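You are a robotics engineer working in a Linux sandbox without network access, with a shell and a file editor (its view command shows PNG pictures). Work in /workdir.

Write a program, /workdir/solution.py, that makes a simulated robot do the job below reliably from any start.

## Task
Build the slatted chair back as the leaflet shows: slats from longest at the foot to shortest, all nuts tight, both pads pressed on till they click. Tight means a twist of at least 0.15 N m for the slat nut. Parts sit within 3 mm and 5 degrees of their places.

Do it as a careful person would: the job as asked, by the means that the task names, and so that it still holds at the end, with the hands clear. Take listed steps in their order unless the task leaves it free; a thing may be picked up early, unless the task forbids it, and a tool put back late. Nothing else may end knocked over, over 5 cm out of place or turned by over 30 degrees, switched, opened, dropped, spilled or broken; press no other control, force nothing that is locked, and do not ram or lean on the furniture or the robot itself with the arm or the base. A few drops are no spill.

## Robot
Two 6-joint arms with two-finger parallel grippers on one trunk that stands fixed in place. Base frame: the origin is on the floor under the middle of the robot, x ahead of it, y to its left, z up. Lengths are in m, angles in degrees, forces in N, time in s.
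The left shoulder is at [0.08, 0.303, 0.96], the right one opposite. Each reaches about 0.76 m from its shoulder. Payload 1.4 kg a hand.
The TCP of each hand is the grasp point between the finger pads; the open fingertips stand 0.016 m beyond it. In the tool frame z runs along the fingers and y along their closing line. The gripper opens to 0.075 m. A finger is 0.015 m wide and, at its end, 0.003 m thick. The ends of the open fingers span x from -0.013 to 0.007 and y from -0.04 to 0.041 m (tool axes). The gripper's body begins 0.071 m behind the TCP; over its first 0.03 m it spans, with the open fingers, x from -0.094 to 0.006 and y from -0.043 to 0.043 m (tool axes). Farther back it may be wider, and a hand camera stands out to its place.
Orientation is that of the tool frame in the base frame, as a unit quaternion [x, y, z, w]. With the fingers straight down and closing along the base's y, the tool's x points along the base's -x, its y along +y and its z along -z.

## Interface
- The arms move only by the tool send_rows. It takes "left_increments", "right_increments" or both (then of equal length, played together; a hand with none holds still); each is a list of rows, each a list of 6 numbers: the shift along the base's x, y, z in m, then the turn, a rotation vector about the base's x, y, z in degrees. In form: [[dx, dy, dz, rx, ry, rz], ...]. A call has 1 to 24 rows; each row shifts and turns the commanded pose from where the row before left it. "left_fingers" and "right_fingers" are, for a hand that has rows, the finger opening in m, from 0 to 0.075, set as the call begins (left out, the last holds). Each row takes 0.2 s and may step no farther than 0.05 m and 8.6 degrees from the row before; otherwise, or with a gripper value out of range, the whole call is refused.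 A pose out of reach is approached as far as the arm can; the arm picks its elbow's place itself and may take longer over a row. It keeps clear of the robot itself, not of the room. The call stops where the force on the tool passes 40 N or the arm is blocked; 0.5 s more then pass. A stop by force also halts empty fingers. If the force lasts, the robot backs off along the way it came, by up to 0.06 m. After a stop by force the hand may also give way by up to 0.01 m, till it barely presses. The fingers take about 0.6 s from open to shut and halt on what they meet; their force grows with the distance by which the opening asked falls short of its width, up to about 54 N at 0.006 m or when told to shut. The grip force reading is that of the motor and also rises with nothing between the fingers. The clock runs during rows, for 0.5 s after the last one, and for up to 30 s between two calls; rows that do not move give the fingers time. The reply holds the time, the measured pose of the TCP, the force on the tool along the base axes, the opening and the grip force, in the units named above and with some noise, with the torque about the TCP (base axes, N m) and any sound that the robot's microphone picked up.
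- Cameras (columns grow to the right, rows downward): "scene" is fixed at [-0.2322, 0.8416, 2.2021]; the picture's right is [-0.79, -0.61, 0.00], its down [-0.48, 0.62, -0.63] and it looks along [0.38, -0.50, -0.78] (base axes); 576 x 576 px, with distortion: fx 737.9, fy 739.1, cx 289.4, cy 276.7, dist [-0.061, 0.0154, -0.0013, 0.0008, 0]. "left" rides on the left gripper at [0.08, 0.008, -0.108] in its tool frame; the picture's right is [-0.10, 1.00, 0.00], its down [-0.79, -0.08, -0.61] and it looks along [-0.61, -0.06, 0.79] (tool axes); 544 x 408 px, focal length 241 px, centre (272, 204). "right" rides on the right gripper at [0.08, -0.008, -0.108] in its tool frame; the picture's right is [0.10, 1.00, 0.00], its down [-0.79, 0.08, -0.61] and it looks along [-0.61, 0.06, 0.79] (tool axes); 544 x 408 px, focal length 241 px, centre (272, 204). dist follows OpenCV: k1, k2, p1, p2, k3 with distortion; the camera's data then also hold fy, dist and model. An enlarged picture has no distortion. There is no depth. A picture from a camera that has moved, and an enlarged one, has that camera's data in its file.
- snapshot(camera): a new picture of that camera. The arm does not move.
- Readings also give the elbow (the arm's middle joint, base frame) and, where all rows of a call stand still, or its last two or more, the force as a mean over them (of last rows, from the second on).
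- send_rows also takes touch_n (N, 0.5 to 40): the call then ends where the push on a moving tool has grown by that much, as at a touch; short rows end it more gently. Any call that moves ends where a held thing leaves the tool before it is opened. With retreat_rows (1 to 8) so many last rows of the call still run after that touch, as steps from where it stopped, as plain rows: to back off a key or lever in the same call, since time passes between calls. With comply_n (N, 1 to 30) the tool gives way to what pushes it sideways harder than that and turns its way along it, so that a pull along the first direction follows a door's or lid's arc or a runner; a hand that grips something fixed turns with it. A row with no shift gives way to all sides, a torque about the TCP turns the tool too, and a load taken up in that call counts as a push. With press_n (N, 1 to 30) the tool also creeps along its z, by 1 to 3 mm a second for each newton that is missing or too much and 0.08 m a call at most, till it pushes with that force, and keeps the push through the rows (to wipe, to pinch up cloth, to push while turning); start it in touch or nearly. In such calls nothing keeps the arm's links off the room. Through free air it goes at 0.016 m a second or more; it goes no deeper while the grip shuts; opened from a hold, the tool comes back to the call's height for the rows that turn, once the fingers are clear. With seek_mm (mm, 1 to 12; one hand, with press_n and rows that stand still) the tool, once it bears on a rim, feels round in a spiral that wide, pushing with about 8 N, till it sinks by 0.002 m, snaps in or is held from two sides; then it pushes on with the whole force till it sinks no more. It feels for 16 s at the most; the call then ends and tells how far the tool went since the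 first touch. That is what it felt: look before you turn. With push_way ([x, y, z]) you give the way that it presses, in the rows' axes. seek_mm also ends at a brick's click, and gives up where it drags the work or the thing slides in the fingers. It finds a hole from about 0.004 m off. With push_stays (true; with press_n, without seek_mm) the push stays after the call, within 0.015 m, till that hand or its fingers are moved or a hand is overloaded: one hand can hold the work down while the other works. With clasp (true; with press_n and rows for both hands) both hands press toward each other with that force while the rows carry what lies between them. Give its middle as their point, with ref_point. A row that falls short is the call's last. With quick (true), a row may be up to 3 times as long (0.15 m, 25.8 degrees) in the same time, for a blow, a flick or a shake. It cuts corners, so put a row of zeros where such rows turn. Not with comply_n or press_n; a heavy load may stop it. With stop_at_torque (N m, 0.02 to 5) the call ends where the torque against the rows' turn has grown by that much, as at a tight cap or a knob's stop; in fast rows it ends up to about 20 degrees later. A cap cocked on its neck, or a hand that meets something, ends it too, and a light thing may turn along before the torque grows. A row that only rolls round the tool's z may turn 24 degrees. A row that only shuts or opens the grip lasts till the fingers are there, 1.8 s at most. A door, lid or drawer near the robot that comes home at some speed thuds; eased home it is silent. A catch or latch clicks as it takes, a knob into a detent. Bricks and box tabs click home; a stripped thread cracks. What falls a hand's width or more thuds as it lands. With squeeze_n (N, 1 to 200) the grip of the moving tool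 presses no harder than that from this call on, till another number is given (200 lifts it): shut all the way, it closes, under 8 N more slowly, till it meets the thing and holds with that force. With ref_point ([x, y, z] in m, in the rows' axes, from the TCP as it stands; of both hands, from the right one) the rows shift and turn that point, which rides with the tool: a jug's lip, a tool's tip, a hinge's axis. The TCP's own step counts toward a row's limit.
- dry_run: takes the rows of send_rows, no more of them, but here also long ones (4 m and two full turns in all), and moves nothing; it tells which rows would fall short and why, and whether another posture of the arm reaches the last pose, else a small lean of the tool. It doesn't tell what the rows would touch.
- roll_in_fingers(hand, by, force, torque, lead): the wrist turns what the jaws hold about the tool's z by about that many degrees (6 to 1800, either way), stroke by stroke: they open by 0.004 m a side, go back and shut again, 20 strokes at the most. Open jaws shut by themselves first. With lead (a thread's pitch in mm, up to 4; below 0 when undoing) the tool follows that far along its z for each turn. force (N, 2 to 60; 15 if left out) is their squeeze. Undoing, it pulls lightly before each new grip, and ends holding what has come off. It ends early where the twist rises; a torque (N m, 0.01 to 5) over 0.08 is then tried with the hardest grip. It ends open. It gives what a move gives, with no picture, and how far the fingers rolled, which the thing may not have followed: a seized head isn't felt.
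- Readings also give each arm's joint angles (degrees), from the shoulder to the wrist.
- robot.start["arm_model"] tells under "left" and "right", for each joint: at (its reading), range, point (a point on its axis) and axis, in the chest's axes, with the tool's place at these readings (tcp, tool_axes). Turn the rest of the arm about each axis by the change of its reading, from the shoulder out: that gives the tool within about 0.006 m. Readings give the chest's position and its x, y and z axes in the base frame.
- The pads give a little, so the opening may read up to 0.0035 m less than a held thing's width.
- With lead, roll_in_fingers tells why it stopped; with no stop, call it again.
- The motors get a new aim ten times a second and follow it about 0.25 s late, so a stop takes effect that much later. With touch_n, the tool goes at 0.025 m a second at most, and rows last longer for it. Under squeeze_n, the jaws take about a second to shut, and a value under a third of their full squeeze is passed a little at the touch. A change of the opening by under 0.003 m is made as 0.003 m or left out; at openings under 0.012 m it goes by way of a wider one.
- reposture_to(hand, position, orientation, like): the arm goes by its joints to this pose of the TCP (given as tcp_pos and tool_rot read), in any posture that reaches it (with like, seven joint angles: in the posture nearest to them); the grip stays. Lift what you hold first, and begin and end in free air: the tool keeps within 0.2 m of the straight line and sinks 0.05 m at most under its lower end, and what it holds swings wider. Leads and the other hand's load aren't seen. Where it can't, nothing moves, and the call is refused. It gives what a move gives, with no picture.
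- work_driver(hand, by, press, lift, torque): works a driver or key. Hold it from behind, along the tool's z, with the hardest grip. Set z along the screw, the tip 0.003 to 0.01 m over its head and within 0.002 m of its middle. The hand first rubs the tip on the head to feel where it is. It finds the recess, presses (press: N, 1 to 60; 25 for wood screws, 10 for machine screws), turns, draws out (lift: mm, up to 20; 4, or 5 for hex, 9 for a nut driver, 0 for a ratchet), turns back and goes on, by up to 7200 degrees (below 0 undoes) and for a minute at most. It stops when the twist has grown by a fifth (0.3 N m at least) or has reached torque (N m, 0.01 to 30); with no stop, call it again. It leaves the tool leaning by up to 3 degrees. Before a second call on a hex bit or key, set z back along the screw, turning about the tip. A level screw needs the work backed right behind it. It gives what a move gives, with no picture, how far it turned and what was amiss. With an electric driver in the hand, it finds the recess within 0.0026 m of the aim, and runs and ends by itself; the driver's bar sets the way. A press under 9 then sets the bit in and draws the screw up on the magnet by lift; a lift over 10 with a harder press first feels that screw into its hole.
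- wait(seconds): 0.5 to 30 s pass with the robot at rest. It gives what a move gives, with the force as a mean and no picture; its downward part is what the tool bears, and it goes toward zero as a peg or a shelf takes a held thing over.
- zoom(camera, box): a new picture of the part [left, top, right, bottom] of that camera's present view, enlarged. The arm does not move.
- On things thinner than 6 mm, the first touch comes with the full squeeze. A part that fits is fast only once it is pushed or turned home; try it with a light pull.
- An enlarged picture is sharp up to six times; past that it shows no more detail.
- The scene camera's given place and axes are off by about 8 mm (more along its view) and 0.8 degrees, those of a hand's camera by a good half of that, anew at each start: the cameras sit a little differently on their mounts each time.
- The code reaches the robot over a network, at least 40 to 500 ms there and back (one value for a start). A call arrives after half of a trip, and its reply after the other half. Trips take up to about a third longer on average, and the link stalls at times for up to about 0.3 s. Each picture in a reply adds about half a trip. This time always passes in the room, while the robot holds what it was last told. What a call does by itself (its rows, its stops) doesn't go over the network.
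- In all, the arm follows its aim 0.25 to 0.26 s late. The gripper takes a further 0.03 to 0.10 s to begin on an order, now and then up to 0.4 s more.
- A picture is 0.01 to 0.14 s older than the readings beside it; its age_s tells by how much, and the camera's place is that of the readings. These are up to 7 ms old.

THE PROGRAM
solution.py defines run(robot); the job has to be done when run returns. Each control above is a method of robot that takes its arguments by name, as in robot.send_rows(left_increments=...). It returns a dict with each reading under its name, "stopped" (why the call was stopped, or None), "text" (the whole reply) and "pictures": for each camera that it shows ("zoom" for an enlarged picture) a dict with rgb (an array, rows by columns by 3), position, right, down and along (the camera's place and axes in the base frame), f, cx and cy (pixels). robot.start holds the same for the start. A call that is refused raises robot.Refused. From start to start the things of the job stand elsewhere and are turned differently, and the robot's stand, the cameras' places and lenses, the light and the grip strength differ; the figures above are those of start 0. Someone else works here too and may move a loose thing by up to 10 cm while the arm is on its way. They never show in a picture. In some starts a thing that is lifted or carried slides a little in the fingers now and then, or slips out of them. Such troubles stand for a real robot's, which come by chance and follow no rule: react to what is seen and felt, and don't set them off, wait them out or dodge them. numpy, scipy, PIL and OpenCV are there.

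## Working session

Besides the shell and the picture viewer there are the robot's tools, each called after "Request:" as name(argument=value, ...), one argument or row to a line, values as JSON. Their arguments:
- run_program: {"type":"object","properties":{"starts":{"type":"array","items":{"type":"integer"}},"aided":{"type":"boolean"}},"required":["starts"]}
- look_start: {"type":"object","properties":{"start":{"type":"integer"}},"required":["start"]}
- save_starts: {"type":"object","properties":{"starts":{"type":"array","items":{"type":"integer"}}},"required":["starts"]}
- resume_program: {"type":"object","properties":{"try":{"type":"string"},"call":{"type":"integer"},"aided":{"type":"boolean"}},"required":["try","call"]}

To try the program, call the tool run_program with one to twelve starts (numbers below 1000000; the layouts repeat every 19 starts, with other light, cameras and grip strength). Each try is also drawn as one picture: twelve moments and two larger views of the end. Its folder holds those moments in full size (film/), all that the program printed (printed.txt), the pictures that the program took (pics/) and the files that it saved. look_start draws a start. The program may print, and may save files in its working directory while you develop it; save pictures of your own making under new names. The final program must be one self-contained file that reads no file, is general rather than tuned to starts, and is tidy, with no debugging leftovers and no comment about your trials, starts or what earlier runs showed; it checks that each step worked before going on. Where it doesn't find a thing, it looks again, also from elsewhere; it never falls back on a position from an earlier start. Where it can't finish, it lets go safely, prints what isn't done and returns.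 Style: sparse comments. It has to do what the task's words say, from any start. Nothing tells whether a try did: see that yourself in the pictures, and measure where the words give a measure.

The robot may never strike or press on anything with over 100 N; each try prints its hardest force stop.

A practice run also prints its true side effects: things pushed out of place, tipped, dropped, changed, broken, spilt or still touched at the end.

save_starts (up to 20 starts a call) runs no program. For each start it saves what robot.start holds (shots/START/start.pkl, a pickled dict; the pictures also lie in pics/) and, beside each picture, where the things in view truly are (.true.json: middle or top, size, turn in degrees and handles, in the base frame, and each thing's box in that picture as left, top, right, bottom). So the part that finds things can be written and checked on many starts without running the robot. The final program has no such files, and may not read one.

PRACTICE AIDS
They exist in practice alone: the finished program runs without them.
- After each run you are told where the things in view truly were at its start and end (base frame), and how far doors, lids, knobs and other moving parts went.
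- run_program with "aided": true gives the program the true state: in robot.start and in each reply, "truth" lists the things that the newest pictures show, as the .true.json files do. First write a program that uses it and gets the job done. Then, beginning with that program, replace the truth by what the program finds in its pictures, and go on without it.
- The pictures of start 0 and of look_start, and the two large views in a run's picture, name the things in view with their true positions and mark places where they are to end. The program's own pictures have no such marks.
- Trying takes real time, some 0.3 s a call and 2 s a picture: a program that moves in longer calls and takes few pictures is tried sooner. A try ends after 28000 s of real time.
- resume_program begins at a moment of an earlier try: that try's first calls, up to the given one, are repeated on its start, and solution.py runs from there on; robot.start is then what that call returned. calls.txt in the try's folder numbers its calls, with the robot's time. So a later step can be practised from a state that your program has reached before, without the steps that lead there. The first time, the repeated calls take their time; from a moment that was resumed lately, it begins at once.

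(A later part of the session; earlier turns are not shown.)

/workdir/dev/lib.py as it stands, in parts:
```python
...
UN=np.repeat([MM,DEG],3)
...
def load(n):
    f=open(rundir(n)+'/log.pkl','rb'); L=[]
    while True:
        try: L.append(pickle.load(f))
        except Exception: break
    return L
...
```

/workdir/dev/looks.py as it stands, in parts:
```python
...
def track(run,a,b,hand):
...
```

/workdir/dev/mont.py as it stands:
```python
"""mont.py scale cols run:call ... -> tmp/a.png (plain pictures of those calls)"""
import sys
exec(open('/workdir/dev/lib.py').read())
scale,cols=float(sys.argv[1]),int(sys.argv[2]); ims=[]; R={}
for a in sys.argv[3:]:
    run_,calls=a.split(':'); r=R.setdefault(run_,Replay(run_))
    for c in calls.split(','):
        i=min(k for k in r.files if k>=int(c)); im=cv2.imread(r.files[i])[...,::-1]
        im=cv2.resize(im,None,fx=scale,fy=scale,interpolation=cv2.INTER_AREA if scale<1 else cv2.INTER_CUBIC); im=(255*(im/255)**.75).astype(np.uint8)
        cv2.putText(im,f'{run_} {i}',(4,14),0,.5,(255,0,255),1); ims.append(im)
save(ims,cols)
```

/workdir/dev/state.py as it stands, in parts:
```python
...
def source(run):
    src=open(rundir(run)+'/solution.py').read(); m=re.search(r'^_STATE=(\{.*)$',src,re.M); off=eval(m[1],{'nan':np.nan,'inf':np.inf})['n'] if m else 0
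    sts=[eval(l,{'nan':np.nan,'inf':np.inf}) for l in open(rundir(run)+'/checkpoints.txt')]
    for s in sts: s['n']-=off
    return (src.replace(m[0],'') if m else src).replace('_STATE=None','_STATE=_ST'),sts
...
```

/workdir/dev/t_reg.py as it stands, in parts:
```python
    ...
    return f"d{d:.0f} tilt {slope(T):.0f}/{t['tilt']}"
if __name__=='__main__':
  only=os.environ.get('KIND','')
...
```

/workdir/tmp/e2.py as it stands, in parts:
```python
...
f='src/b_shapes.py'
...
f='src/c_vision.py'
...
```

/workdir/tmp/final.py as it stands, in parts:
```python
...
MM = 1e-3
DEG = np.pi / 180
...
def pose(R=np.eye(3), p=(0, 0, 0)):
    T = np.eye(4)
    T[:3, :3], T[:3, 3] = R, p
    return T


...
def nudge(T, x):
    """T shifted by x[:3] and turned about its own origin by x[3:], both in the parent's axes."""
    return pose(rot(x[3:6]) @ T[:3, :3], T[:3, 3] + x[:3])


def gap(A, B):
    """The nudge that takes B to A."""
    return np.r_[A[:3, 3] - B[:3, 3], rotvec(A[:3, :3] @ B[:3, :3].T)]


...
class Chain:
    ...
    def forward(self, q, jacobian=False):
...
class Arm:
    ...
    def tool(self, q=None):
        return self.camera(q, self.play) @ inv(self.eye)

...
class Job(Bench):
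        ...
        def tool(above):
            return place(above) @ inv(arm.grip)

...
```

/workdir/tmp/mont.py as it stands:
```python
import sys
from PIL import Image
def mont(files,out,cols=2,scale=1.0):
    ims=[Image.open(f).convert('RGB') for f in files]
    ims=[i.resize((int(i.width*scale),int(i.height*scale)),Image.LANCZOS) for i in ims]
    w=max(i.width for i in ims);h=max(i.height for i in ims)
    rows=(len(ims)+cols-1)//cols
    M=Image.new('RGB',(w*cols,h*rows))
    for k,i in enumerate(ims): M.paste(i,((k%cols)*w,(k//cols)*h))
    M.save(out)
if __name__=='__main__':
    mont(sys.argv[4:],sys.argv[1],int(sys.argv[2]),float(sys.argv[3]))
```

```bash
cd /workdir/dev; cat t_aim.py | head -20; python3 t_aim.py 47_84 1596 1632 right | cut -c1-210 | head -40; awk '$1>=1596 && $1<=1632' ../runs/047_start84/trace.txt | grep "pushed\|spine change" | cut -c1-130;  python3 mont.py .8 3 47_84:1603,1612,1626
```

```text
from looks import *
run,a,b,hand=sys.argv[1],int(sys.argv[2]),int(sys.argv[3]),sys.argv[4]
L=load(run)
for i,name,k,job,arm in track(run,a,b,hand):
    if name=='send_rows' and hand+'_increments' in k:
        print(i,L[i][2]['time'],len(k[hand+'_increments']),'q',arm.q/DEG,'aim-q',None if arm.aim is None else (arm.aim-arm.q)/DEG,'F',arm.force.round(1),'tool',(arm.tool()[:3,3]/MM).round())
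        if arm.aim is None: arm.aim=arm.q
1596 2199.6 2 q [ -3.53  63.51  38.32  73.48  96.7  -91.42] aim-q [-0.07 -3.36  2.15  0.38 -0.21 -0.6 ] F [ 5.6 -1.3 -1.1] tool [ 568. -388.  864.]
1597 2205.0 24 q [53.38 62.62 37.29 87.06 82.41 54.51] aim-q [-0.08 -0.87  2.72 -0.88 -0.84 -0.03] F [-2.8 -3.1 -0.7] tool [266.  99. 873.]
1600 2207.6 6 q [53.53 65.09 38.4  84.7  82.96 56.48] aim-q [ 0.   -1.16  4.41 -2.24  0.19 -0.24] F [ 0.1 -0.1  0.3] tool [266. 101. 848.]
1601 2209.6 7 q [53.5  65.13 41.22 81.87 82.97 56.42] aim-q [ 0.08 -3.27  3.49 -1.67  0.07 -1.28] F [ 2.   2.8 -0.4] tool [266. 100. 835.]
1602 2212.0 9 q [53.52 65.17 41.52 81.06 82.98 56.05] aim-q [ 0.03 -3.    4.4  -2.38  0.05 -0.97] F [ 1.1  1.8 -0.3] tool [267. 101. 833.]
1605 2213.7 2 q [53.41 66.2  37.72 83.44 82.51 56.13] aim-q [-0.18 -1.48  4.11 -2.56  0.18 -0.53] F [-2.8 -3.  -0.2] tool [269. 106. 841.]
1606 2214.8 2 q [53.38 66.25 37.76 85.23 82.17 56.08] aim-q [-0.15 -1.53  4.08 -1.97  0.06 -0.4 ] F [-1.2 -1.  -0.1] tool [264. 100. 842.]
1607 2217.8 12 q [53.21 70.83 33.21 87.09 82.07 56.12] aim-q [-0.12 -1.13  4.86 -2.04 -0.19 -0.48] F [-2.  -2.   1.4] tool [264. 101. 825.]
1608 2219.0 3 q [53.21 70.85 33.16 87.14 82.08 56.11] aim-q [-0.12 -1.15  4.91 -2.09 -0.19 -0.47] F [-1.4 -1.5  1.9] tool [264. 100. 825.]
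1609 2220.2 3 q [53.21 70.94 33.13 87.21 82.07 56.04] aim-q [-0.12 -0.95  4.94 -2.16 -0.19 -0.41] F [-2.4 -3.3  2.2] tool [264. 100. 825.]
1610 2221.5 3 q [53.22 71.04 32.93 87.31 82.07 56.05] aim-q [-0.13 -0.79  5.15 -2.26 -0.18 -0.41] F [0.  0.4 2.5] tool [264. 100. 825.]
1611 2226.3 21 q [53.38 65.34 43.13 79.02 82.37 56.21] aim-q [ 0.14 -2.77  4.9  -3.07  0.92 -0.6 ] F [3.3 3.5 3.7] tool [267. 103. 825.]
1614 2229.0 7 q [54.03 64.   44.68 78.89 84.81 55.04] aim-q [ 0.33 -4.24  4.31 -2.09  0.22 -1.03] F [ 2.8  3.7 -0.7] tool [266.  97. 827.]
1615 2231.4 9 q [54.06 63.37 46.12 77.34 84.54 54.95] aim-q [ 0.49 -3.21  3.94 -2.   -0.7  -1.1 ] F [3.4 3.7 1.3] tool [267.  99. 826.]
1618 2233.9 6 q [54.32 63.28 45.12 79.82 84.81 54.87] aim-q [ 0.38 -3.56  3.06 -0.63  0.27 -1.1 ] F [ 1.   1.5 -0.7] tool [262.  95. 832.]
1619 2236.1 8 q [54.34 63.35 44.74 78.71 84.83 54.75] aim-q [ 0.45 -3.26  4.59 -2.38  0.41 -0.96] F [ 1.8  2.1 -0.3] tool [265. 100. 832.]
1622 2237.9 2 q [54.19 63.98 41.29 80.69 84.12 54.79] aim-q [-0.   -1.08  3.77 -2.16  0.4  -0.49] F [-1.5 -3.  -0.3] tool [267. 106. 841.]
1623 2239.0 2 q [54.21 64.33 41.19 82.68 84.   54.81] aim-q [-0.02 -1.43  3.87 -2.18 -0.18 -0.47] F [-1.7 -1.8 -0.4] tool [262.  99. 841.]
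1624 2241.8 11 q [54.06 69.35 35.62 85.16 83.79 54.74] aim-q [-0.01 -1.86  5.89 -2.66 -0.1  -0.38] F [-2.4 -2.5  2. ] tool [263. 101. 825.]
1625 2246.0 18 q [53.81 65.84 41.89 79.54 83.72 54.42] aim-q [-0.19 -3.31  6.38 -3.61  0.4  -1.03] F [2.8 3.5 3.8] tool [267. 103. 824.]
1628 2248.7 7 q [54.12 63.17 45.31 78.91 85.1  54.38] aim-q [ 0.39 -3.7   3.62 -1.66  0.28 -1.22] F [ 2.7  3.5 -0.6] tool [266.  96. 831.]
1629 2251.2 9 q [54.46 63.22 46.01 77.79 85.12 54.24] aim-q [ 0.44 -3.37  4.02 -2.03  0.41 -1.06] F [ 2.5  2.9 -0.3] tool [264.  98. 827.]
1632 2253.6 6 q [54.12 63.06 40.71 82.85 84.42 53.43] aim-q [-0.17 -2.15  3.48 -1.25 -1.02 -1.18] F [-1.8 -2.2 -0.9] tool [265. 101. 852.]
1599 2205.0 spine change [ 0.22 -2.22  1.13 -0.53  0.48 -0.06] score 0.76 n 121
1602 2212.0 pushed: miss [ 4.47  4.42  3.06  0.48 -0.39 -0.27] force [ 1.13  1.78 -0.28]
1604 2212.0 spine change [-0.76  1.26 -0.65  0.5  -0.47 -0.13] score 0.79 n 110
1611 2226.3 pushed: miss [ 4.75  4.82  7.69  0.95  0.26 -0.5 ] force [3.3  3.54 3.68]
1613 2226.3 spine change [ 0.39  1.16 -0.52  0.1   0.21  0.48] score 0.80 n 95
1615 2231.4 pushed: miss [ 6.39  2.77 -0.33  0.28 -0.18 -0.57] force [3.39 3.66 1.26]
1617 2231.4 spine change [-1.38 -0.34  1.57 -0.12  0.1  -0.16] score 0.78 n 120
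1619 2236.1 pushed: miss [ 5.9   4.2   2.01  0.51 -0.2  -0.32] force [ 1.83  2.13 -0.29]
1621 2236.1 spine change [ 0.04  0.31 -0.99 -0.09 -0.38 -0.16] score 0.81 n 112
1625 2246.0 pushed: miss [ 6.47  7.04  8.52  0.89 -0.5  -0.25] force [2.79 3.51 3.77]
1627 2246.0 spine change [ 0.16 -0.47  0.74 -0.13  0.12 -0.08] score 0.79 n 97
1629 2251.2 pushed: miss [ 4.77  3.58 -1.13  0.26 -0.04 -0.36] force [ 2.5   2.94 -0.34]
1631 2251.2 spine change [ 0.02  0.57 -0.78  0.29 -0.11  0.14] score 0.79 n 106
```

View /workdir/tmp/a.png

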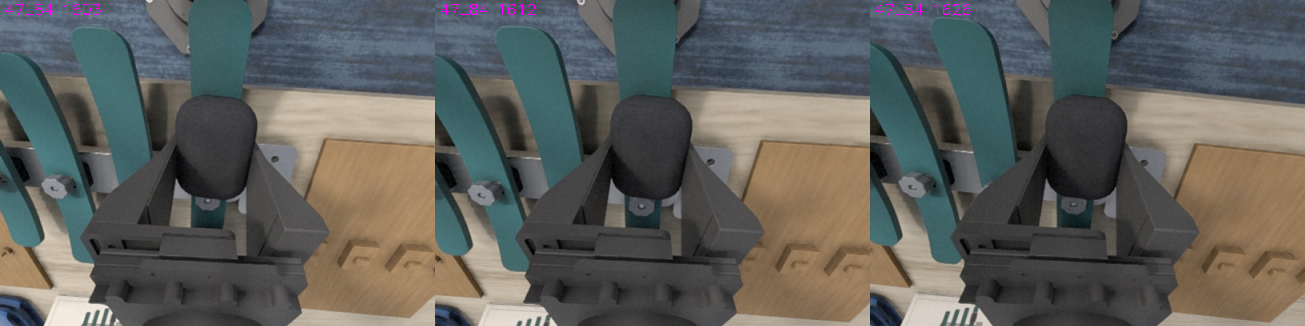

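```bash
cd /workdir/dev; cat looks.py | head -40; cat > t_sync.py <<'E'
from looks import *
run,a,b,hand,every=sys.argv[1],int(sys.argv[2]),int(sys.argv[3]),sys.argv[4],int(sys.argv[5])
L=load(run); n=0
for i,name,k,job,arm in track(run,a,b,hand):
    if name=='send_rows' and hand+'_increments' in k and arm.aim is not None:
        n+=1
        if n%every==0: print(i,len(k[hand+'_increments']),'q',(arm.q/DEG).round(),'aim-q',(arm.aim-arm.q)/DEG,'mm',(gap(arm.chain.forward(arm.aim),arm.chain.forward(arm.q))[:3]/MM).round(1),'z',(arm.tool()[2,3]/MM).round())
    if arm.aim is None: arm.aim=arm.q
E
python3 t_sync.py 47_84 1579 1600 right 1 | cut -c1-170 | head -20; python3 t_sync.py 47_84 2730 2748 right 1 | cut -c1-170 | head -20
```

```text
"""looks(run, word): yields (call, job, arm, wide, truth) for each search picture taken during steps whose name holds word; zooms are replayed or faked"""
from state import *
exec(open('/workdir/dev/drv.py').read().split('def _checkpoint')[0])
def looks(run,word,most=99,close=False):
    src,sts=source(run); r=Replay(run); step=None; calls=[]
    for l in open(rundir(run)+'/trace.txt'):
        w=l.split()
        if '=====' in l: step=l.split('=====')[1].strip(); n0=int(w[0])
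        elif len(w)>2 and w[2]=='look' and step and word in step: calls.append((int(w[0]),n0,step,w[3]))
    for n,n0,step,hand in calls[:most]:
        st=[s for s in sts if s['n']<=n0 and s['name']==step][-1]
        i=max(i for i in range(st['n']+1) if 'left_joint angles' in r.L[i][2]); r.start={**r.L[i][2],**st['model']}; job=Job(r)
        for k,v in st['job'].items(): setattr(job,k,_back(v,job))
        for a,d in zip(job.arms,st['arms']):
            for k,v in d.items(): setattr(a,k,_back(v,job))
        for i in range(st['n']+1,n+1):
            if 'left_joint angles' in r.L[i][2]:
                for a in job.arms: a.read(r.L[i][2])
        if r.L[n][0]!='snapshot': continue
        arm=job.arms[hand=='right']; pic=r.reply(n)['pictures'][hand]; wide=View(pic,arm)
        zooms=[]
        for i in range(n+1,len(r.L)):
            if r.L[i][0]!='zoom': break
            zooms.append(i)
        def picture(call,box,arm=arm,pic=pic,zooms=zooms):
            box=np.array(box,float)
            for i in zooms:
                b=np.array(r.L[i][1]['box']);
                if np.abs(b-box).max()<.22*(b[3]-b[1]): return View(r.reply(i)['pictures']['zoom'],arm)
            s=544/(box[2]-box[0]); rgb=cv2.warpAffine(np.ascontiguousarray(pic['rgb']),np.array([[s,0,(.5-box[0])*s-.5],[0,s,(.5-box[1])*s-.5]]),(544,408),flags=cv2.INTER_CUBIC)
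            return View(dict(rgb=rgb,f=pic['f']*s,cx=(pic['cx']-box[0])*s,cy=(pic['cy']-box[1])*s),arm)
        arm.picture=picture
        truth={}
        for i in range(n+1):
            for t in r.L[i][2].get('truth',[]):
                truth[t['name'] if 'slat' in t['name'] and 'nut' not in t['name'] or 'spine' in t['name'] else t.get('id',t['name'])]=t
        now=r.L[n][2].get('truth',[]); off=np.array(truth['backrest spine']['centre'][:2])-job.spine[:2,3]
        yield n,job,arm,wide,step,now,off
def track(run,a,b,hand):
    src,sts=source(run); r=Replay(run); st=[s for s in sts if s['n']<=a][-1]
1581 16 q [ -7. -18. 114.  63.  87.  -6.] aim-q [-1.36 -0.78 -0.75  1.24 -1.28 -2.15] mm [-3.4 -3.   5.8] z 1015.0
1584 22 q [ -4.  64.  39.  73.  95. -93.] aim-q [-0.63 -0.19  1.    0.14  0.6  -1.54] mm [-4.3 -7.1 -2.4] z 855.0
1587 6 q [ -4.  70.  37.  66.  96. -94.] aim-q [-0.69 -0.35  1.06 -1.19  0.56 -1.32] mm [ 0.9 -8.2 -0.6] z 811.0
1588 9 q [ -4.  72.  40.  60.  96. -94.] aim-q [-0.67  0.02  2.61 -1.33  0.56 -1.31] mm [ -7.6  -7.4 -11.4] z 781.0
1589 2 q [ -4.  72.  39.  62.  96. -93.] aim-q [-0.45 -0.31  1.99 -1.83 -0.89 -0.66] mm [-0.8 -1.8 -6.7] z 790.0
1590 2 q [ -4.  72.  38.  63.  97. -93.] aim-q [-0.42 -0.37  2.36 -1.19 -0.57 -0.43] mm [-5.2 -2.1 -8.1] z 791.0
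1591 8 q [ -4.  75.  36.  64.  97. -93.] aim-q [-0.41 -0.69  3.13 -0.92 -0.33 -0.52] mm [-8.7 -2.3 -8.6] z 780.0
1592 2 q [ -4.  75.  35.  64.  97. -93.] aim-q [-0.43 -0.96  3.54 -1.35 -0.38 -0.68] mm [-7.8 -2.5 -7.8] z 779.0
1593 11 q [ -4.  64.  38.  73.  97. -92.] aim-q [-0.09 -2.9   2.06  0.31 -0.23 -0.48] mm [-4.   0.1 15.5] z 865.0
1596 2 q [ -4.  64.  38.  73.  97. -91.] aim-q [-0.07 -3.36  2.15  0.38 -0.21 -0.6 ] mm [-3.8  0.2 19.1] z 864.0
1597 24 q [53. 63. 37. 87. 82. 55.] aim-q [-0.08 -0.87  2.72 -0.88 -0.84 -0.03] mm [-4.5 -3.1 -2.8] z 873.0
1600 6 q [54. 65. 38. 85. 83. 56.] aim-q [ 0.   -1.16  4.41 -2.24  0.19 -0.24] mm [-3.6 -5.9 -8.6] z 848.0
2730 2 q [54. 61. 50. 74. 84. 52.] aim-q [ 0.63 -1.74  3.22 -1.21  0.44  0.03] mm [-6.9 -3.2  0.3] z 830.0
2731 2 q [54. 61. 50. 75. 84. 53.] aim-q [ 0.61 -1.78  3.28 -1.55  0.15 -0.11] mm [-6.7 -1.9  0.3] z 830.0
2732 2 q [54. 61. 50. 75. 84. 53.] aim-q [ 0.59 -1.78  3.26 -1.06  0.19 -0.05] mm [-7.5 -3.7  0.8] z 831.0
2733 7 q [54. 64. 46. 77. 84. 53.] aim-q [ 0.53 -1.11  4.14 -2.27  0.35 -0.05] mm [-7.  -4.5 -8.2] z 824.0
2734 15 q [54. 61. 51. 72. 82. 52.] aim-q [ 0.27 -2.9   5.27 -2.6   0.29 -0.37] mm [-5.7 -5.8  0.8] z 824.0
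2739 3 q [53. 61. 40. 81. 82. 52.] aim-q [ 0.28 -3.04  2.2   0.87 -0.01 -0.36] mm [-6.4 -5.2 15.7] z 872.0
2740 23 q [-18. -17. 137.  41.  77. -13.] aim-q [-1.31 -2.95  0.52  2.7  -1.18 -2.08] mm [-10.7   0.3   6.2] z 910.0
2742 12 q [-20.  38.  85.  63.  93. -19.] aim-q [-0.95 -1.5   0.76  0.76  0.53 -1.68] mm [-7.2 -6.5  7.6] z 862.0
2743 8 q [-20.  48.  91.  47.  93. -19.] aim-q [-0.88 -1.33  2.46 -0.65 -0.32 -1.57] mm [-10.4  -2.    0.9] z 770.0
2744 6 q [-20.  48.  91.  46.  93. -19.] aim-q [-0.94 -2.38  3.22 -1.66 -0.33 -1.59] mm [-8.1 -3.5  4. ] z 770.0
2745 2 q [-20.  47.  92.  45.  93. -19.] aim-q [-0.85 -2.35  2.66 -1.   -0.23 -1.6 ] mm [-7.1 -3.6  5.9] z 768.0
2746 9 q [-19.  39.  84.  60.  93. -19.] aim-q [-0.3  -2.81  0.99  0.73 -0.15 -0.61] mm [-3.7 -0.8 14.4] z 856.0
2747 2 q [-19.  39.  84.  60.  93. -19.] aim-q [-0.3  -2.83  1.05  0.55 -0.17 -0.61] mm [-3.2 -0.9 14.2] z 856.0
2748 11 q [-57.  27.  96.  55.  90.  -6.] aim-q [-1.05 -2.53  0.03  0.59 -1.05 -0.53] mm [-2.5 -2.8 14.4] z 878.0
```

```bash
cd /workdir/dev; sed -n 40,70p looks.py; cat > t_bias.py <<'E'
from state import *
import sys
for run in sys.argv[1:]:
    src,sts=source(run); print(run)
    for s in sts:
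        if s['name'].startswith(('insert','tighten','click','recover')): continue
        a=s['arms'][1]; f=lambda v:(np.array(v[1] if isinstance(v,(tuple,list)) and isinstance(v[0],str) else list(v.values())[0] if isinstance(v,dict) else v)/DEG).round(2)
        print('%5d %-16s'%(s['n'],s['name']),'bias',f(a['bias']),'lag',f(a['lag']))
E
python3 t_bias.py 47_84 | head -22 | cut -c1-160; grep "!" ../runs/047_start84/trace.txt | cut -c1-200 | head
```

```text
    src,sts=source(run); r=Replay(run); st=[s for s in sts if s['n']<=a][-1]
    i=max(i for i in range(st['n']+1) if 'left_joint angles' in r.L[i][2]); r.start={**r.L[i][2],**st['model']}; job=Job(r)
    for k,v in st['job'].items(): setattr(job,k,_back(v,job))
    for x,d in zip(job.arms,st['arms']):
        for k,v in d.items(): setattr(x,k,_back(v,job))
    arm=job.arms[hand=='right']
    for i in range(st['n']+1,b+1):
        name,k,rep=r.L[i]
        if 'left_joint angles' in rep:
            for x in job.arms: x.read(rep)
            rows=k.get(hand+'_increments')
            if rows is not None:
                T=arm.chain.forward(arm.aim)
                for row in rows: T=nudge(T,np.array(row)*np.repeat([1,DEG],3))
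                arm.aim=arm.chain.solve(T,arm.aim)
        if i>=a: yield i,name,k,job,arm
47_84
   57 pull             bias [ 0.04  0.32 -0.32  0.06  0.01 -0.02] lag [0.16 0.9  0.75 0.69 0.67 0.54]
   70 buffer 1         bias [ 0.04  0.18 -0.23  0.05  0.08  0.05] lag [0.18 0.95 0.81 0.71 0.67 0.56]
  103 buffer 2         bias [ 0.05  0.22  0.03 -0.13  0.01  0.08] lag [0.17 0.86 0.78 0.7  0.59 0.52]
  137 buffer 3         bias [-0.01 -0.03  0.08  0.    0.01  0.12] lag [0.17 0.94 0.74 0.67 0.56 0.54]
  169 buffer 4         bias [-0.04 -0.09  0.14 -0.1  -0.    0.06] lag [0.13 0.93 0.77 0.64 0.51 0.5 ]
  182 buffer 4         bias [-0.11 -0.09  0.18 -0.18 -0.    0.06] lag [0.15 0.91 0.76 0.64 0.5  0.53]
  221 extra long slat  bias [ 0.1  -0.18  0.15 -0.15 -0.02  0.12] lag [0.21 0.9  0.71 0.6  0.51 0.54]
  255 long slat        bias [ 0.1  -0.18  0.15 -0.15 -0.02  0.12] lag [0.21 0.9  0.71 0.6  0.51 0.54]
  289 medium slat      bias [ 0.1  -0.18  0.15 -0.15 -0.02  0.12] lag [0.21 0.9  0.71 0.6  0.51 0.54]
  328 short slat       bias [ 0.1  -0.18  0.15 -0.15 -0.02  0.12] lag [0.21 0.9  0.71 0.6  0.51 0.54]
  368 nut 1            bias [ 0.1  -0.18  0.15 -0.15 -0.02  0.12] lag [0.21 0.9  0.71 0.6  0.51 0.54]
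  368 extra long slat  bias [ 0.1  -0.18  0.15 -0.15 -0.02  0.12] lag [0.21 0.9  0.71 0.6  0.51 0.54]
  626 nut 2            bias [ 0.05 -0.29  0.23 -0.17  0.08  0.07] lag [0.18 0.95 0.58 0.57 0.48 0.53]
  626 long slat        bias [ 0.05 -0.29  0.23 -0.17  0.08  0.07] lag [0.18 0.95 0.58 0.57 0.48 0.53]
  887 nut 3            bias [ 0.08 -0.38  0.3  -0.08  0.05  0.16] lag [0.16 1.09 0.53 0.6  0.43 0.51]
  887 medium slat      bias [ 0.08 -0.38  0.3  -0.08  0.05  0.16] lag [0.16 1.09 0.53 0.6  0.43 0.51]
 1138 nut 4            bias [ 0.   -0.45  0.42 -0.12 -0.23 -0.06] lag [0.17 1.1  0.54 0.6  0.48 0.56]
 1138 short slat       bias [ 0.   -0.45  0.42 -0.12 -0.23 -0.06] lag [0.17 1.1  0.54 0.6  0.48 0.56]
 1489 pad 1            bias [-0.1  -0.45  0.45 -0.15 -0.25 -0.45] lag [0.19 1.16 0.53 0.58 0.5  0.6 ]
 1579 pad 2            bias [-0.22 -0.45  0.45 -0.05 -0.31 -0.45] lag [0.17 1.19 0.55 0.67 0.53 0.6 ]
 1696 pad 2            bias [-0.02 -0.45  0.31 -0.18 -0.22 -0.45] lag [0.26 1.22 0.6  0.7  0.63 0.54]
1577 2163.4    ! ['heard: snap']
```

```bash
cd /workdir/dev; cat t_drift.py | head -20; for s in 76 78 79 80 81 82 83 85 86 87; do python3 t_bias.py 47_$s | grep "nut 1\|pad 2" | sed -n '1p;$p' | cut -c1-70 | tr '\n' '|'; echo $s $(grep -c reposture ../runs/047_start$s/calls.txt); done; grep -n reposture ../runs/047_start84/calls.txt | cut -c1-80 | head
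```

```text
from lib import *
for run in sys.argv[1:]:
    L=load(run); out={}
    for hand in('right',):
        c=Chain(L[0][2],hand); C=None; acc=[]; s=''
        for i,(name,k,r) in enumerate(L):
            if hand+'_tcp_pos' not in r: continue
            M=pose(Rotation.from_quat(r[hand+'_tool_rot']).as_matrix(),r[hand+'_tcp_pos'])
            if name=='reposture_to' and k['hand']==hand: C=pose(Rotation.from_quat(k['orientation']).as_matrix(),k['position']); s+=f' |R{i}| '
            rows=k.get(hand+'_increments')
            if C is not None and rows is not None:
                for row in rows: C=nudge(C,np.array(row)*np.repeat([1,DEG],3))
                if r['stopped'] or 'out of reach' in r['text']: s+=f' |S{i}| '
                q=np.array(r[hand+'_joint angles'])
                if len(rows)>7 and not np.any(rows[-3:]) and M[2,3]>.83 and not k.get('quick') and q[3]>55: acc.append(gap(C,M)/UN)
                if len(acc)==8: s+=f' {i}:'+str(np.mean(acc,0).round(1)).replace('  ',' '); acc=[]
        print(run,hand,s)
  414 nut 1            bias [ 0.12  0.08 -0.26  0.27  0.06  0.03] lag | 1745 pad 2            bias [-0.01  0.28 -0.45  0.39  0.11 -0.14] lag |76 2
  526 nut 1            bias [ 0.03 -0.33 -0.31  0.1  -0.13 -0.04] lag | 1838 pad 2            bias [-0.09 -0.43 -0.33  0.45  0.11 -0.09] lag |78 2
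  411 nut 1            bias [ 0.31 -0.45  0.19  0.08 -0.01  0.26] lag | 1481 pad 2            bias [-0.1  -0.03 -0.14  0.11  0.16 -0.07] lag |79 3
  409 nut 1            bias [ 0.18  0.41 -0.45  0.01  0.1   0.33] lag | 1520 pad 2            bias [ 0.17  0.03 -0.45  0.21  0.14  0.45] lag |80 2
  412 nut 1            bias [ 0.11  0.21 -0.31  0.06 -0.    0.22] lag | 1604 pad 2            bias [-0.23  0.23 -0.09 -0.19 -0.16 -0.15] lag |81 4
  390 nut 1            bias [-0.08  0.16 -0.23 -0.02  0.02 -0.16] lag | 1551 pad 2            bias [-0.11 -0.28 -0.45  0.45  0.02 -0.11] lag |82 2
  745 nut 1            bias [ 0.07 -0.26 -0.24  0.45  0.18  0.2 ] lag | 2121 pad 2            bias [ 0.16 -0.45  0.45  0.25 -0.05  0.39] lag |83 2
  424 nut 1            bias [-0.01 -0.01 -0.27  0.19  0.01 -0.05] lag | 1576 pad 2            bias [-0.04 -0.24  0.05  0.15  0.13  0.35] lag |85 2
  375 nut 1            bias [ 0.02 -0.08 -0.09  0.06  0.01  0.15] lag | 1653 pad 2            bias [ 0.24  0.43 -0.45  0.4  -0.02  0.34] lag |86 2
  413 nut 1            bias [-0.06  0.02 -0.01 -0.24  0.04  0.16] lag | 1604 pad 2            bias [ 0.08  0.17 -0.03 -0.06  0.1   0.38] lag |87 3
1:1 0.8 s reposture_to
3:3 5.7 s reposture_to
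```

```bash
cd /workdir/dev; cat > t_drift2.py <<'E'
from lib import *
def series(L,hand,f):
    C=None; acc=[]
    for i,(name,k,r) in enumerate(L):
        if hand+'_tcp_pos' not in r: continue
        M=pose(Rotation.from_quat(r[hand+'_tool_rot']).as_matrix(),r[hand+'_tcp_pos'])
        if name=='reposture_to' and k['hand']==hand: C=pose(Rotation.from_quat(k['orientation']).as_matrix(),k['position'])
        rows=k.get(hand+'_increments')
        if C is not None and rows is not None:
            for row in rows: C=nudge(C,f(np.array(row))*np.repeat([1,DEG],3))
            q=np.array(r[hand+'_joint angles'])
            if len(rows)>5 and not np.any(rows[-3:]) and M[2,3]>.77 and q[3]>50: acc.append(np.r_[i,gap(C,M)/UN])
    return np.array(acc)
if __name__=='__main__':
  for run in sys.argv[1:]:
    L=load(run); A=series(L,'right',lambda r:r); print(run,len(A))
    for part in np.array_split(A,9): print('  ',part.mean(0).round(1))
    for a,b in [(9,9),(4,9),(5,9),(9,1),(9,2),(4,1),(4,2)]:
        A=series(L,'right',lambda r:np.r_[r[:3].round(a),r[3:].round(b)]); m=np.array([p.mean(0)[1:] for p in np.array_split(A,9)])
        print('round',a,b,'sd of means',m.std(0))
E
python3 t_drift2.py 47_84 47_86 | cut -c1-120
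```

```text
47_84 320
   [85.1  0.2  0.3 -1.1 -0.1 -0.1 -0.1]
   [263.9  -1.3  -0.7  -1.5  -0.2   0.   -0.1]
   [774.1  -3.2   0.3  -0.3   0.3   0.2   0.5]
   [1031.3   -4.    -1.2    0.4    0.1    0.1    0.7]
   [1252.1   -4.4   -2.     1.5    0.3   -0.4    0.8]
   [1786.8   -4.7   -2.8    6.5    0.4   -0.5    0.9]
   [2340.1   -6.3   -1.8   12.9    0.8   -0.8    1.1]
   [2523.3   -5.7   -2.3   10.5    0.4   -1.1    0.9]
   [2678.2   -7.1   -2.5   10.1    0.4   -0.8    0.7]
round 9 9 sd of means [2.21 1.1  5.35 0.26 0.44 0.39]
round 4 9 sd of means [0.6  0.47 3.19 0.26 0.44 0.39]
round 5 9 sd of means [2.13 1.05 5.33 0.26 0.44 0.39]
round 9 1 sd of means [2.21 1.1  5.35 1.57 4.52 3.74]
round 9 2 sd of means [2.21 1.1  5.35 0.22 0.28 0.17]
round 4 1 sd of means [0.6  0.47 3.19 1.57 4.52 3.74]
round 4 2 sd of means [0.6  0.47 3.19 0.22 0.28 0.17]
47_86 256
   [69.3  1.  -0.5 -1.3 -0.2 -0.  -0.1]
   [162.8   0.6  -0.1   0.5  -0.1  -0.2   0. ]
   [419.   -0.5   0.8  -1.6   0.1   0.2   0.1]
   [659.6  -0.9   1.3   0.1   0.1   0.2   0.1]
   [853.9  -1.3   2.1   0.5   0.3   0.1   0.4]
   [1029.7    0.2    1.3    0.1    0.3    0.1    0.2]
   [1223.6    2.2    0.7   -0.9    0.1    0.1   -0. ]
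   [1380.2    0.9    2.3   -0.6    0.4    0.     0.1]
   [1618.4    1.7    3.    -0.2    0.2   -0.2   -0. ]
round 9 9 sd of means [1.1  1.07 0.73 0.17 0.13 0.12]
round 4 9 sd of means [0.9  0.35 0.79 0.17 0.13 0.12]
round 5 9 sd of means [1.1  0.99 0.73 0.17 0.13 0.12]
round 9 1 sd of means [1.1  1.07 0.73 0.74 0.78 0.86]
round 9 2 sd of means [1.1  1.07 0.73 0.18 0.14 0.18]
round 4 1 sd of means [0.9  0.35 0.79 0.74 0.78 0.86]
round 4 2 sd of means [0.9  0.35 0.79 0.18 0.14 0.18]
```

```bash
cd /workdir; for s in 78 83 86 87 84 81; do echo "== $s"; grep -B5 -m2 "TROUBLE" runs/047_start$s/trace.txt | grep -v "spine change" | cut -c1-165 | head -13; done
```

```text
== 78
  98  222.9 sight: part at [ 3.49 -4.47 56.34  3.38 -0.92]
 101  230.2 pushed: miss [ 1.87 -3.56 -3.92 -0.67  0.47 -0.39] force [2.41 3.05 1.58]
 103  230.2 grip change [-0.38  0.11  0.19 -0.26 -1.47 -0.26] score 0.79
 103  230.2 sight: part at [ 1.59 -3.87 -1.5   0.7   0.86]
 103  230.2 TROUBLE in go : the right hand does not reach
== 83
 258  515.8 grip change [-1.66  0.01  1.42  1.06 -2.41  0.62] score 0.85
 258  515.8 insert right
 261  521.6 grip change [ -0.7   -0.18  -1.     1.26 -20.16   0.19] score 0.68
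 261  521.6 sight: part at [  0.82  -2.78  56.22  -2.46 -30.43]
 261  521.6 TROUBLE in go : the right hand does not reach
--
 434  930.6 recognise buffer 0.80 n 520 [ 277.69 -170.02  742.97] yaw 154.0 slope 0.2 moved [-0.43 -1.09 -0.24 -0.45  0.1  -0.16]
 434  930.6 plan [ 277.69 -170.02  742.97] yaw 154.0 slope 0.2 cost 0.5 ('right', 'tool yaw -26 tilt 0 lean -0')
 436  936.4 pushed: miss [-4.34 -1.5   0.83 -0.71  1.54 -0.19] force [-0.89 -1.05  6.87]
 436  936.4 land from [-4.34 -1.5   0.83 -0.71  1.54 -0.19]
 447  951.1 landed    [-4.46 -1.59  0.59 -0.71  1.66 -0.25] pulses 10 [-1.5  -1.15  6.59]
 449  957.2 TROUBLE in grasp : the fingers did not close on the buffer
== 86
1303 1902.2 sits True [1.1  0.08 6.94 0.02 0.63 0.14]
1308 1915.2 pushed: miss [-4.55 -2.87 14.97 -1.12  0.4  -0.37] force [-5.82 -0.16 19.4 ]
1308 1915.2 land from [-4.55 -2.87 14.97 -1.12  0.4  -0.37]
1319 1929.6 landed    [-4.42 -2.76 15.62 -1.79  1.42 -0.36] pulses 10 [-4.63  0.68 16.5 ]
1320 1931.9 TROUBLE in tighten : the fingers did not close on the nut
== 87
1509 2054.7 recognise pad 0.86 n 210 [ 580.9  -201.27  757.25] yaw 90.2 slope 0.5 moved [ 9.09  2.47  2.03 -0.29  0.54 -0.06]
1509 2054.7 plan [ 580.9  -201.27  757.25] yaw 90.2 slope 0.5 cost 7.7 ('right', 'tool yaw -90 tilt 0 lean 6')
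1511 2062.2 pushed: miss [ 2.87 -2.46 18.5   0.24 -0.41 -0.35] force [ 1.9  -1.49 10.55]
1511 2062.2 land from [ 2.87 -2.46 18.5   0.24 -0.41 -0.35]
1514 2067.9 landed    [ 7.75  2.57 21.67  1.82 -0.91 -0.14] pulses 2 [ 1.4  -0.64  8.37]
1514 2067.9 TROUBLE in grasp : the fingers do not get down beside the pad
== 84
 172  318.8 recognise buffer 0.77 n 550 [ 368.55 -363.65  745.19] yaw -139.6 slope 0.4 moved [  2.55  -1.65  -2.66  -0.24   0.52 175.44]
 172  318.8 plan [ 368.55 -363.65  745.19] yaw -139.6 slope 0.4 cost 0.4 ('right', 'tool yaw -50 tilt 0 lean -0')
 175  326.9 recognise buffer 0.81 n 524 [ 366.52 -364.64  746.54] yaw -139.2 slope 0.5 moved [-2.03 -1.    1.35  0.01 -0.25  0.38]
 175  326.9 plan [ 366.52 -364.64  746.54] yaw -139.2 slope 0.5 cost 0.2 ('right', 'tool yaw -49 tilt 0 lean 0')
 177  331.4 pushed: miss [-0.98  0.79  0.6   0.09  0.33 -0.13] force [-0.1  0.4  1.3]
 179  337.2 TROUBLE in grasp : the fingers did not close on the buffer
--
1690 2337.8 landed    [ 2.12  3.69 -0.85 -1.01  1.89 -0.06] pulses 3 [0.32 0.53 1.39]
1692 2343.0 pushed: miss [ 3.92  6.37  9.54  1.15  0.04 -0.34] force [2.57 3.74 3.57]
1694 2343.0 grip change [-0.01 -0.02  0.01  0.09 -0.01 -0.01] score 0.85
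1694 2343.0 sight: part at [3.13 7.75 2.77 0.8  0.95]
1694 2343.0 TROUBLE in insert : the pad does not go on
== 81
 286  472.3 pushed: miss [ 0.84 -0.11  2.42 -0.07 -0.28 -0.11] force [-0.23 -0.1   0.9 ]
 286  472.3 land from [ 0.84 -0.11  2.42 -0.07 -0.28 -0.11]
 287  473.9 landed    [ 0.6  -0.71  2.05 -0.1  -0.14 -0.19] pulses 0 [-2.51 -1.06  0.58]
 288  475.6 grasp left miss [ 0.68 -0.84  2.09 -0.15 -0.05 -0.2 ] width 39.199999999999996
 289  475.6    ! ['stopped in row 7 (left hand): the held thing left the tool; the commanded pose is now the measured one']
 289  477.3 TROUBLE in go : the long slat slipped out of the left hand
```

```bash
cd /workdir; sed -n 190,206p src/c_vision.py; sed -n 1,40p src/a_math.py; cat dev/drv.py | head -60 | cut -c1-200
```

```text
    return [T for _, T in sorted(found, key=lambda entry: -entry[0])]


def colour_shares(view, kind, poses, others=()):
    """For each pose and each group of probes, how well the colours agree; nan where the group is out of sight."""
    poses, shares = np.array(poses), []
    for points, wanted in kind.shape.probes:
        P = points @ poses[:, :3, :3].transpose(0, 2, 1) + poses[:, None, :3, 3]
        value, seen = view.probe(kind.colour, P)
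        seen &= ~view.hidden(P.reshape(-1, 3), others).reshape(seen.shape)
        share = ((1 - np.abs(value - wanted)) * seen).sum(1) / np.maximum(seen.sum(1), 1)
        shares.append(np.where(seen.sum(1) > 1, share + .15 * (1 - wanted), np.nan))
    return np.array(shares).T


def colour_match(view, kind, T, others=(), unseen=.7):
    return np.nan_to_num(colour_shares(view, kind, [T], others), nan=unseen).min()
"""Builds the slatted chair back: buffers, slats, nuts and pads, in the order of the leaflet.

Both arms are first calibrated on views of the spine. Each part is then found with a hand camera by fitting its edges,
seen again in the fingers, lowered onto its post and checked on its seat.
Poses are 4 x 4 matrices in metres; plain numbers are millimetres and degrees unless they carry MM or DEG.
"""
import contextlib
import itertools
import re
from dataclasses import dataclass

import cv2
import numpy as np
from scipy.spatial import ConvexHull
from scipy.spatial.transform import Rotation

MM = 1e-3
DEG = np.pi / 180
UP = np.array([0., 0., 1.])


def rot(v):
    return cv2.Rodrigues(np.array(v, float))[0]


def rotvec(R):
    return Rotation.from_matrix(R).as_rotvec()


def unit(v):
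    return v / (np.linalg.norm(v, axis=-1, keepdims=True) + 1e-12)


def pose(R=np.eye(3), p=(0, 0, 0)):
    T = np.eye(4)
    T[:3, :3], T[:3, 3] = R, p
    return T


def shift(x=0, y=0, z=0):
import functools as _ft, traceback as _tb
np.set_printoptions(precision=2,suppress=True,linewidth=200)
_UN=np.repeat([MM,DEG],3)
_STATE=None
def _plain(x):
    if isinstance(x,np.ndarray): return ('np',x.tolist())
    if isinstance(x,Kind): return ('kind',x.name)
    if isinstance(x,Step): return ('step',x.name)
    if isinstance(x,dict): return ('dict',[(_plain(k),_plain(v)) for k,v in x.items()])
    if isinstance(x,(list,set)): return (type(x).__name__,[_plain(v) for v in x])
    if isinstance(x,np.generic): return x.item()
    return x
def _back(x,job):
    if not isinstance(x,tuple): return x
    t,v=x
    if t=='np': return np.array(v)
    if t=='kind': return next(k for k in [BUFFER,NUT,PAD,SPINE,*SLATS] if k.name==v)
    if t=='step': return next(s for s in job.steps if s.name==v)
    if t=='dict': return {_back(a,job):_back(b,job) for a,b in v}
    return (list if t=='list' else set)(_back(a,job) for a in v)
def _checkpoint(job,name):
    r=job.link.robot
    st=dict(name=name,n=r.n+(_STATE['n'] if _STATE else 0),model=job._model,job={k:_plain(v) for k,v in vars(job).items() if k not in('link','arms','left','right','steps','_model','random')},
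        arms=[{k:_plain(v) for k,v in vars(a).items() if k not in('link','chain')} for a in job.arms])
    open('checkpoints.txt','a').write(repr(st)+'\n')
def _make(robot):
    if _STATE: robot.start={**robot.start,**_STATE['model']}
    job=Job(robot); job._model={k:robot.start[k] for k in('arm_model','chest position')}
    if _STATE:
        for k,v in _STATE['job'].items(): setattr(job,k.replace('dropped','last_seen'),_back(v,job))
        for a,d in zip(job.arms,_STATE['arms']):
            for k,v in d.items(): setattr(a,k,_back(v,job))
        job.waiting=job.waiting if isinstance(job.waiting,dict) else {}; job.done=set(job.done)
        for a in job.arms: a.first_grip=a.grip if a.first_grip is None else a.first_grip
    _G['job']=job
    return job
_G={}
def _log(*a):
    r=_G['job'].link
    open('trace.txt','a').write(f"{r.robot.n:4d} {r.reply.get('time',0):6.1f} "+' '.join(str(x) for x in a)+'\n')
def _wrap(cls,name,after=None,before=None):
    fn=getattr(cls,name)
    @_ft.wraps(fn)
    def w(self,*a,**k):
        if before: before(self,*a,**k)
        try: out=fn(self,*a,**k)
        except Trouble as t:
            if not getattr(t,'told',0): _log('TROUBLE in',name,':',t); t.told=1
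            raise
        if after: after(self,out,*a,**k)
        return out
    setattr(cls,name,w)
def _p(T): return f"{T[:3,3]/MM} yaw {heading(T):.1f} slope {slope(T):.1f}"
def _true(j,step,word):
    T=j.link.reply.get('truth',[]); p=j.seat(step)[:2,3]+[.02,0]
    return [(t['centre'][2],t['yaw']) for t in T if (word in t['name'] and norm(t['centre'][:2]-p)<.035) or 'spine' in t['name']]
def _hooks():
    def b(j,step): _log('=====',step.name); _checkpoint(j,step.name)
    _wrap(Job,'mount',before=b)
    _wrap(Job,'pull_spine',before=lambda j:_checkpoint(j,'pull'),after=lambda j,o:_log('pulled',_p(j.spine)))
```

```bash
cd /workdir; awk '$1>=1500 && $1<=1535' runs/047_start87/trace.txt | grep -v "spine change" | cut -c1-165 | head -24; cd dev; python3 t_aim.py 47_87 1503 1512 right | cut -c1-190; cd ..; awk '$1>=430 && $1<=470' runs/047_start83/trace.txt | cut -c1-165 | head -20
```

```text
1500 2037.7 recognise nut 0.78 n 318 [331.75 -85.4  784.13] yaw -90.0 slope 0.1 moved [-1.   -0.07  2.24  0.18 -0.38 -0.01]
1500 2037.7 sits True [ 0.48 -0.01  0.38  0.18 -0.38 -0.01]
1500 2037.7 ===== pad 1
1502 2042.1 look right [ 435.6  -257.52] from [ 283.12 -265.22 1020.05] yaw -0.1 slope 20.5
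1503 2042.1 recognise pad 0.83 n 176 [ 571.81 -203.74  755.22] yaw 90.3 slope 0.6 moved [ 3.81 -1.74  0.65 -0.23 -0.54 15.28]
1503 2042.1 plan [ 571.81 -203.74  755.22] yaw 90.3 slope 0.6 cost 7.3 ('right', 'tool yaw -90 tilt -8 lean 1')
1506 2051.6 recognise pad none at [ 571.81 -203.74  755.22] yaw 90.3 slope 0.6 best 0.29
1509 2054.7 recognise pad 0.86 n 210 [ 580.9  -201.27  757.25] yaw 90.2 slope 0.5 moved [ 9.09  2.47  2.03 -0.29  0.54 -0.06]
1509 2054.7 plan [ 580.9  -201.27  757.25] yaw 90.2 slope 0.5 cost 7.7 ('right', 'tool yaw -90 tilt 0 lean 6')
1511 2062.2 pushed: miss [ 2.87 -2.46 18.5   0.24 -0.41 -0.35] force [ 1.9  -1.49 10.55]
1511 2062.2 land from [ 2.87 -2.46 18.5   0.24 -0.41 -0.35]
1514 2067.9 landed    [ 7.75  2.57 21.67  1.82 -0.91 -0.14] pulses 2 [ 1.4  -0.64  8.37]
1514 2067.9 TROUBLE in grasp : the fingers do not get down beside the pad
1514 2067.9 recover
1516 2069.0    ! ["right hand out of reach, approached as far as the arm can: row 1 (row 1: the arm can't take that pose from thi"]
1518 2074.3 ===== pad 1
1521 2080.4 look right [ 580.9  -201.27] from [ 427.9  -208.5  1014.65] yaw -0.7 slope 20.1
1522 2080.4 recognise pad 0.85 n 188 [ 572.94 -202.22  755.6 ] yaw 89.4 slope 0.3 moved [ 0.94 -0.22  1.03 -0.08 -0.3  -0.58]
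1522 2080.4 plan [ 572.94 -202.22  755.6 ] yaw 89.4 slope 0.3 cost 17.2 ('right', 'tool yaw -91 tilt 0 lean 3')
1525 2090.3 recognise pad 0.85 n 184 [ 577.65 -201.3   756.55] yaw 89.3 slope 0.3 moved [ 4.72  0.92  0.95 -0.17  0.32 -0.13]
1525 2090.3 plan [ 577.65 -201.3   756.55] yaw 89.3 slope 0.3 cost 17.3 ('right', 'tool yaw -90 tilt -8 lean 3')
1527 2097.7 pushed: miss [-6.77 -0.59 -2.3   0.5   1.38 -0.16] force [-3.03 -0.75  3.13]
1527 2097.7 land from [-6.77 -0.59 -2.3   0.5   1.38 -0.16]
1531 2102.2 landed    [ 1.93  0.18  4.    0.67 -1.01 -0.12] pulses 3 [-1.24 -0.04  0.36]
1504 2051.6 22 q [ 2.12 69.1  32.32 74.2  80.59 92.21] aim-q [ 0.12 -1.75  4.75 -2.63 -0.39  1.14] F [-4.2 -0.2 -0.1] tool [ 562. -205.  838.]
1507 2054.7 10 q [ 2.14 69.15 31.81 74.26 80.55 92.2 ] aim-q [ 0.1  -1.8   5.26 -2.69 -0.35  1.15] F [-4.  -0.3 -0.2] tool [ 564. -205.  840.]
1510 2060.0 6 q [ 4.89 67.31 40.6  62.   88.85 95.72] aim-q [ 0.31 -1.88  1.61 -0.97  0.77  0.96] F [ 5.   0.3 -0.8] tool [ 582. -204.  810.]
1511 2062.2 8 q [ 4.96 67.36 43.42 58.59 88.94 95.71] aim-q [ 0.62  2.39  3.07 -3.87  0.81  0.78] F [ 1.9 -1.5 10.6] tool [ 583. -204.  798.]
1512 2063.3 2 q [ 4.89 66.91 42.5  58.3  88.46 95.57] aim-q [ 0.18  0.76  0.96 -0.14  0.57  0.58] F [-1.8  0.5  0. ] tool [ 589. -202.  807.]
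 430  921.3 look right [ 437.91 -163.99] from [ 270.4  -190.68 1006.17] yaw -0.2 slope 18.5
 431  921.3 recognise buffer 0.76 n 472 [ 278.11 -168.94  743.21] yaw 154.1 slope 0.3 moved [ 2.11 -0.94 -1.82  0.28 -0.17 19.15]
 431  921.3 plan [ 278.11 -168.94  743.21] yaw 154.1 slope 0.3 cost 0.7 ('right', 'tool yaw -26 tilt 0 lean 0')
 434  930.6 recognise buffer 0.80 n 520 [ 277.69 -170.02  742.97] yaw 154.0 slope 0.2 moved [-0.43 -1.09 -0.24 -0.45  0.1  -0.16]
 434  930.6 plan [ 277.69 -170.02  742.97] yaw 154.0 slope 0.2 cost 0.5 ('right', 'tool yaw -26 tilt 0 lean -0')
 436  936.4 pushed: miss [-4.34 -1.5   0.83 -0.71  1.54 -0.19] force [-0.89 -1.05  6.87]
 436  936.4 land from [-4.34 -1.5   0.83 -0.71  1.54 -0.19]
 447  951.1 landed    [-4.46 -1.59  0.59 -0.71  1.66 -0.25] pulses 10 [-1.5  -1.15  6.59]
 449  957.2 TROUBLE in grasp : the fingers did not close on the buffer
 449  957.2 recover
 452  962.9 ===== buffer 4
 454  966.1 look right [ 277.69 -170.02] from [ 213.89 -229.11 1012.92] yaw 0.1 slope 8.0
 455  966.1 recognise buffer 0.71 n 472 [ 201.33 -111.84  759.13] yaw 165.3 slope 24.0 moved [ -8.67   8.16  14.1   23.3  -11.03  74.18]
 455  966.1 plan [ 201.33 -111.84  759.13] yaw 165.3 slope 24.0 cost inf None
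 456  966.1 recognise buffer none at [ 466.   -180.    745.02] yaw 90.0 slope 0.0 best 0.47
 457  966.1 recognise buffer none at [ 472.   -314.    745.02] yaw 90.0 slope 0.0 best 0.51
 458  966.1 recognise buffer none at [ 498.   -322.    745.02] yaw 0.0 slope 0.0 best 0.59
 459  966.1 recognise buffer none at [ 564.   -376.    745.02] yaw 90.0 slope 0.0 best 0.57
 460  966.1 recognise buffer none at [462.   480.   745.02] yaw 0.0 slope 0.0 best 0.43
 462  997.5 look right [ 498. -322.] from [ 472.02 -322.08  910.43] yaw -0.3 slope 9.7
```

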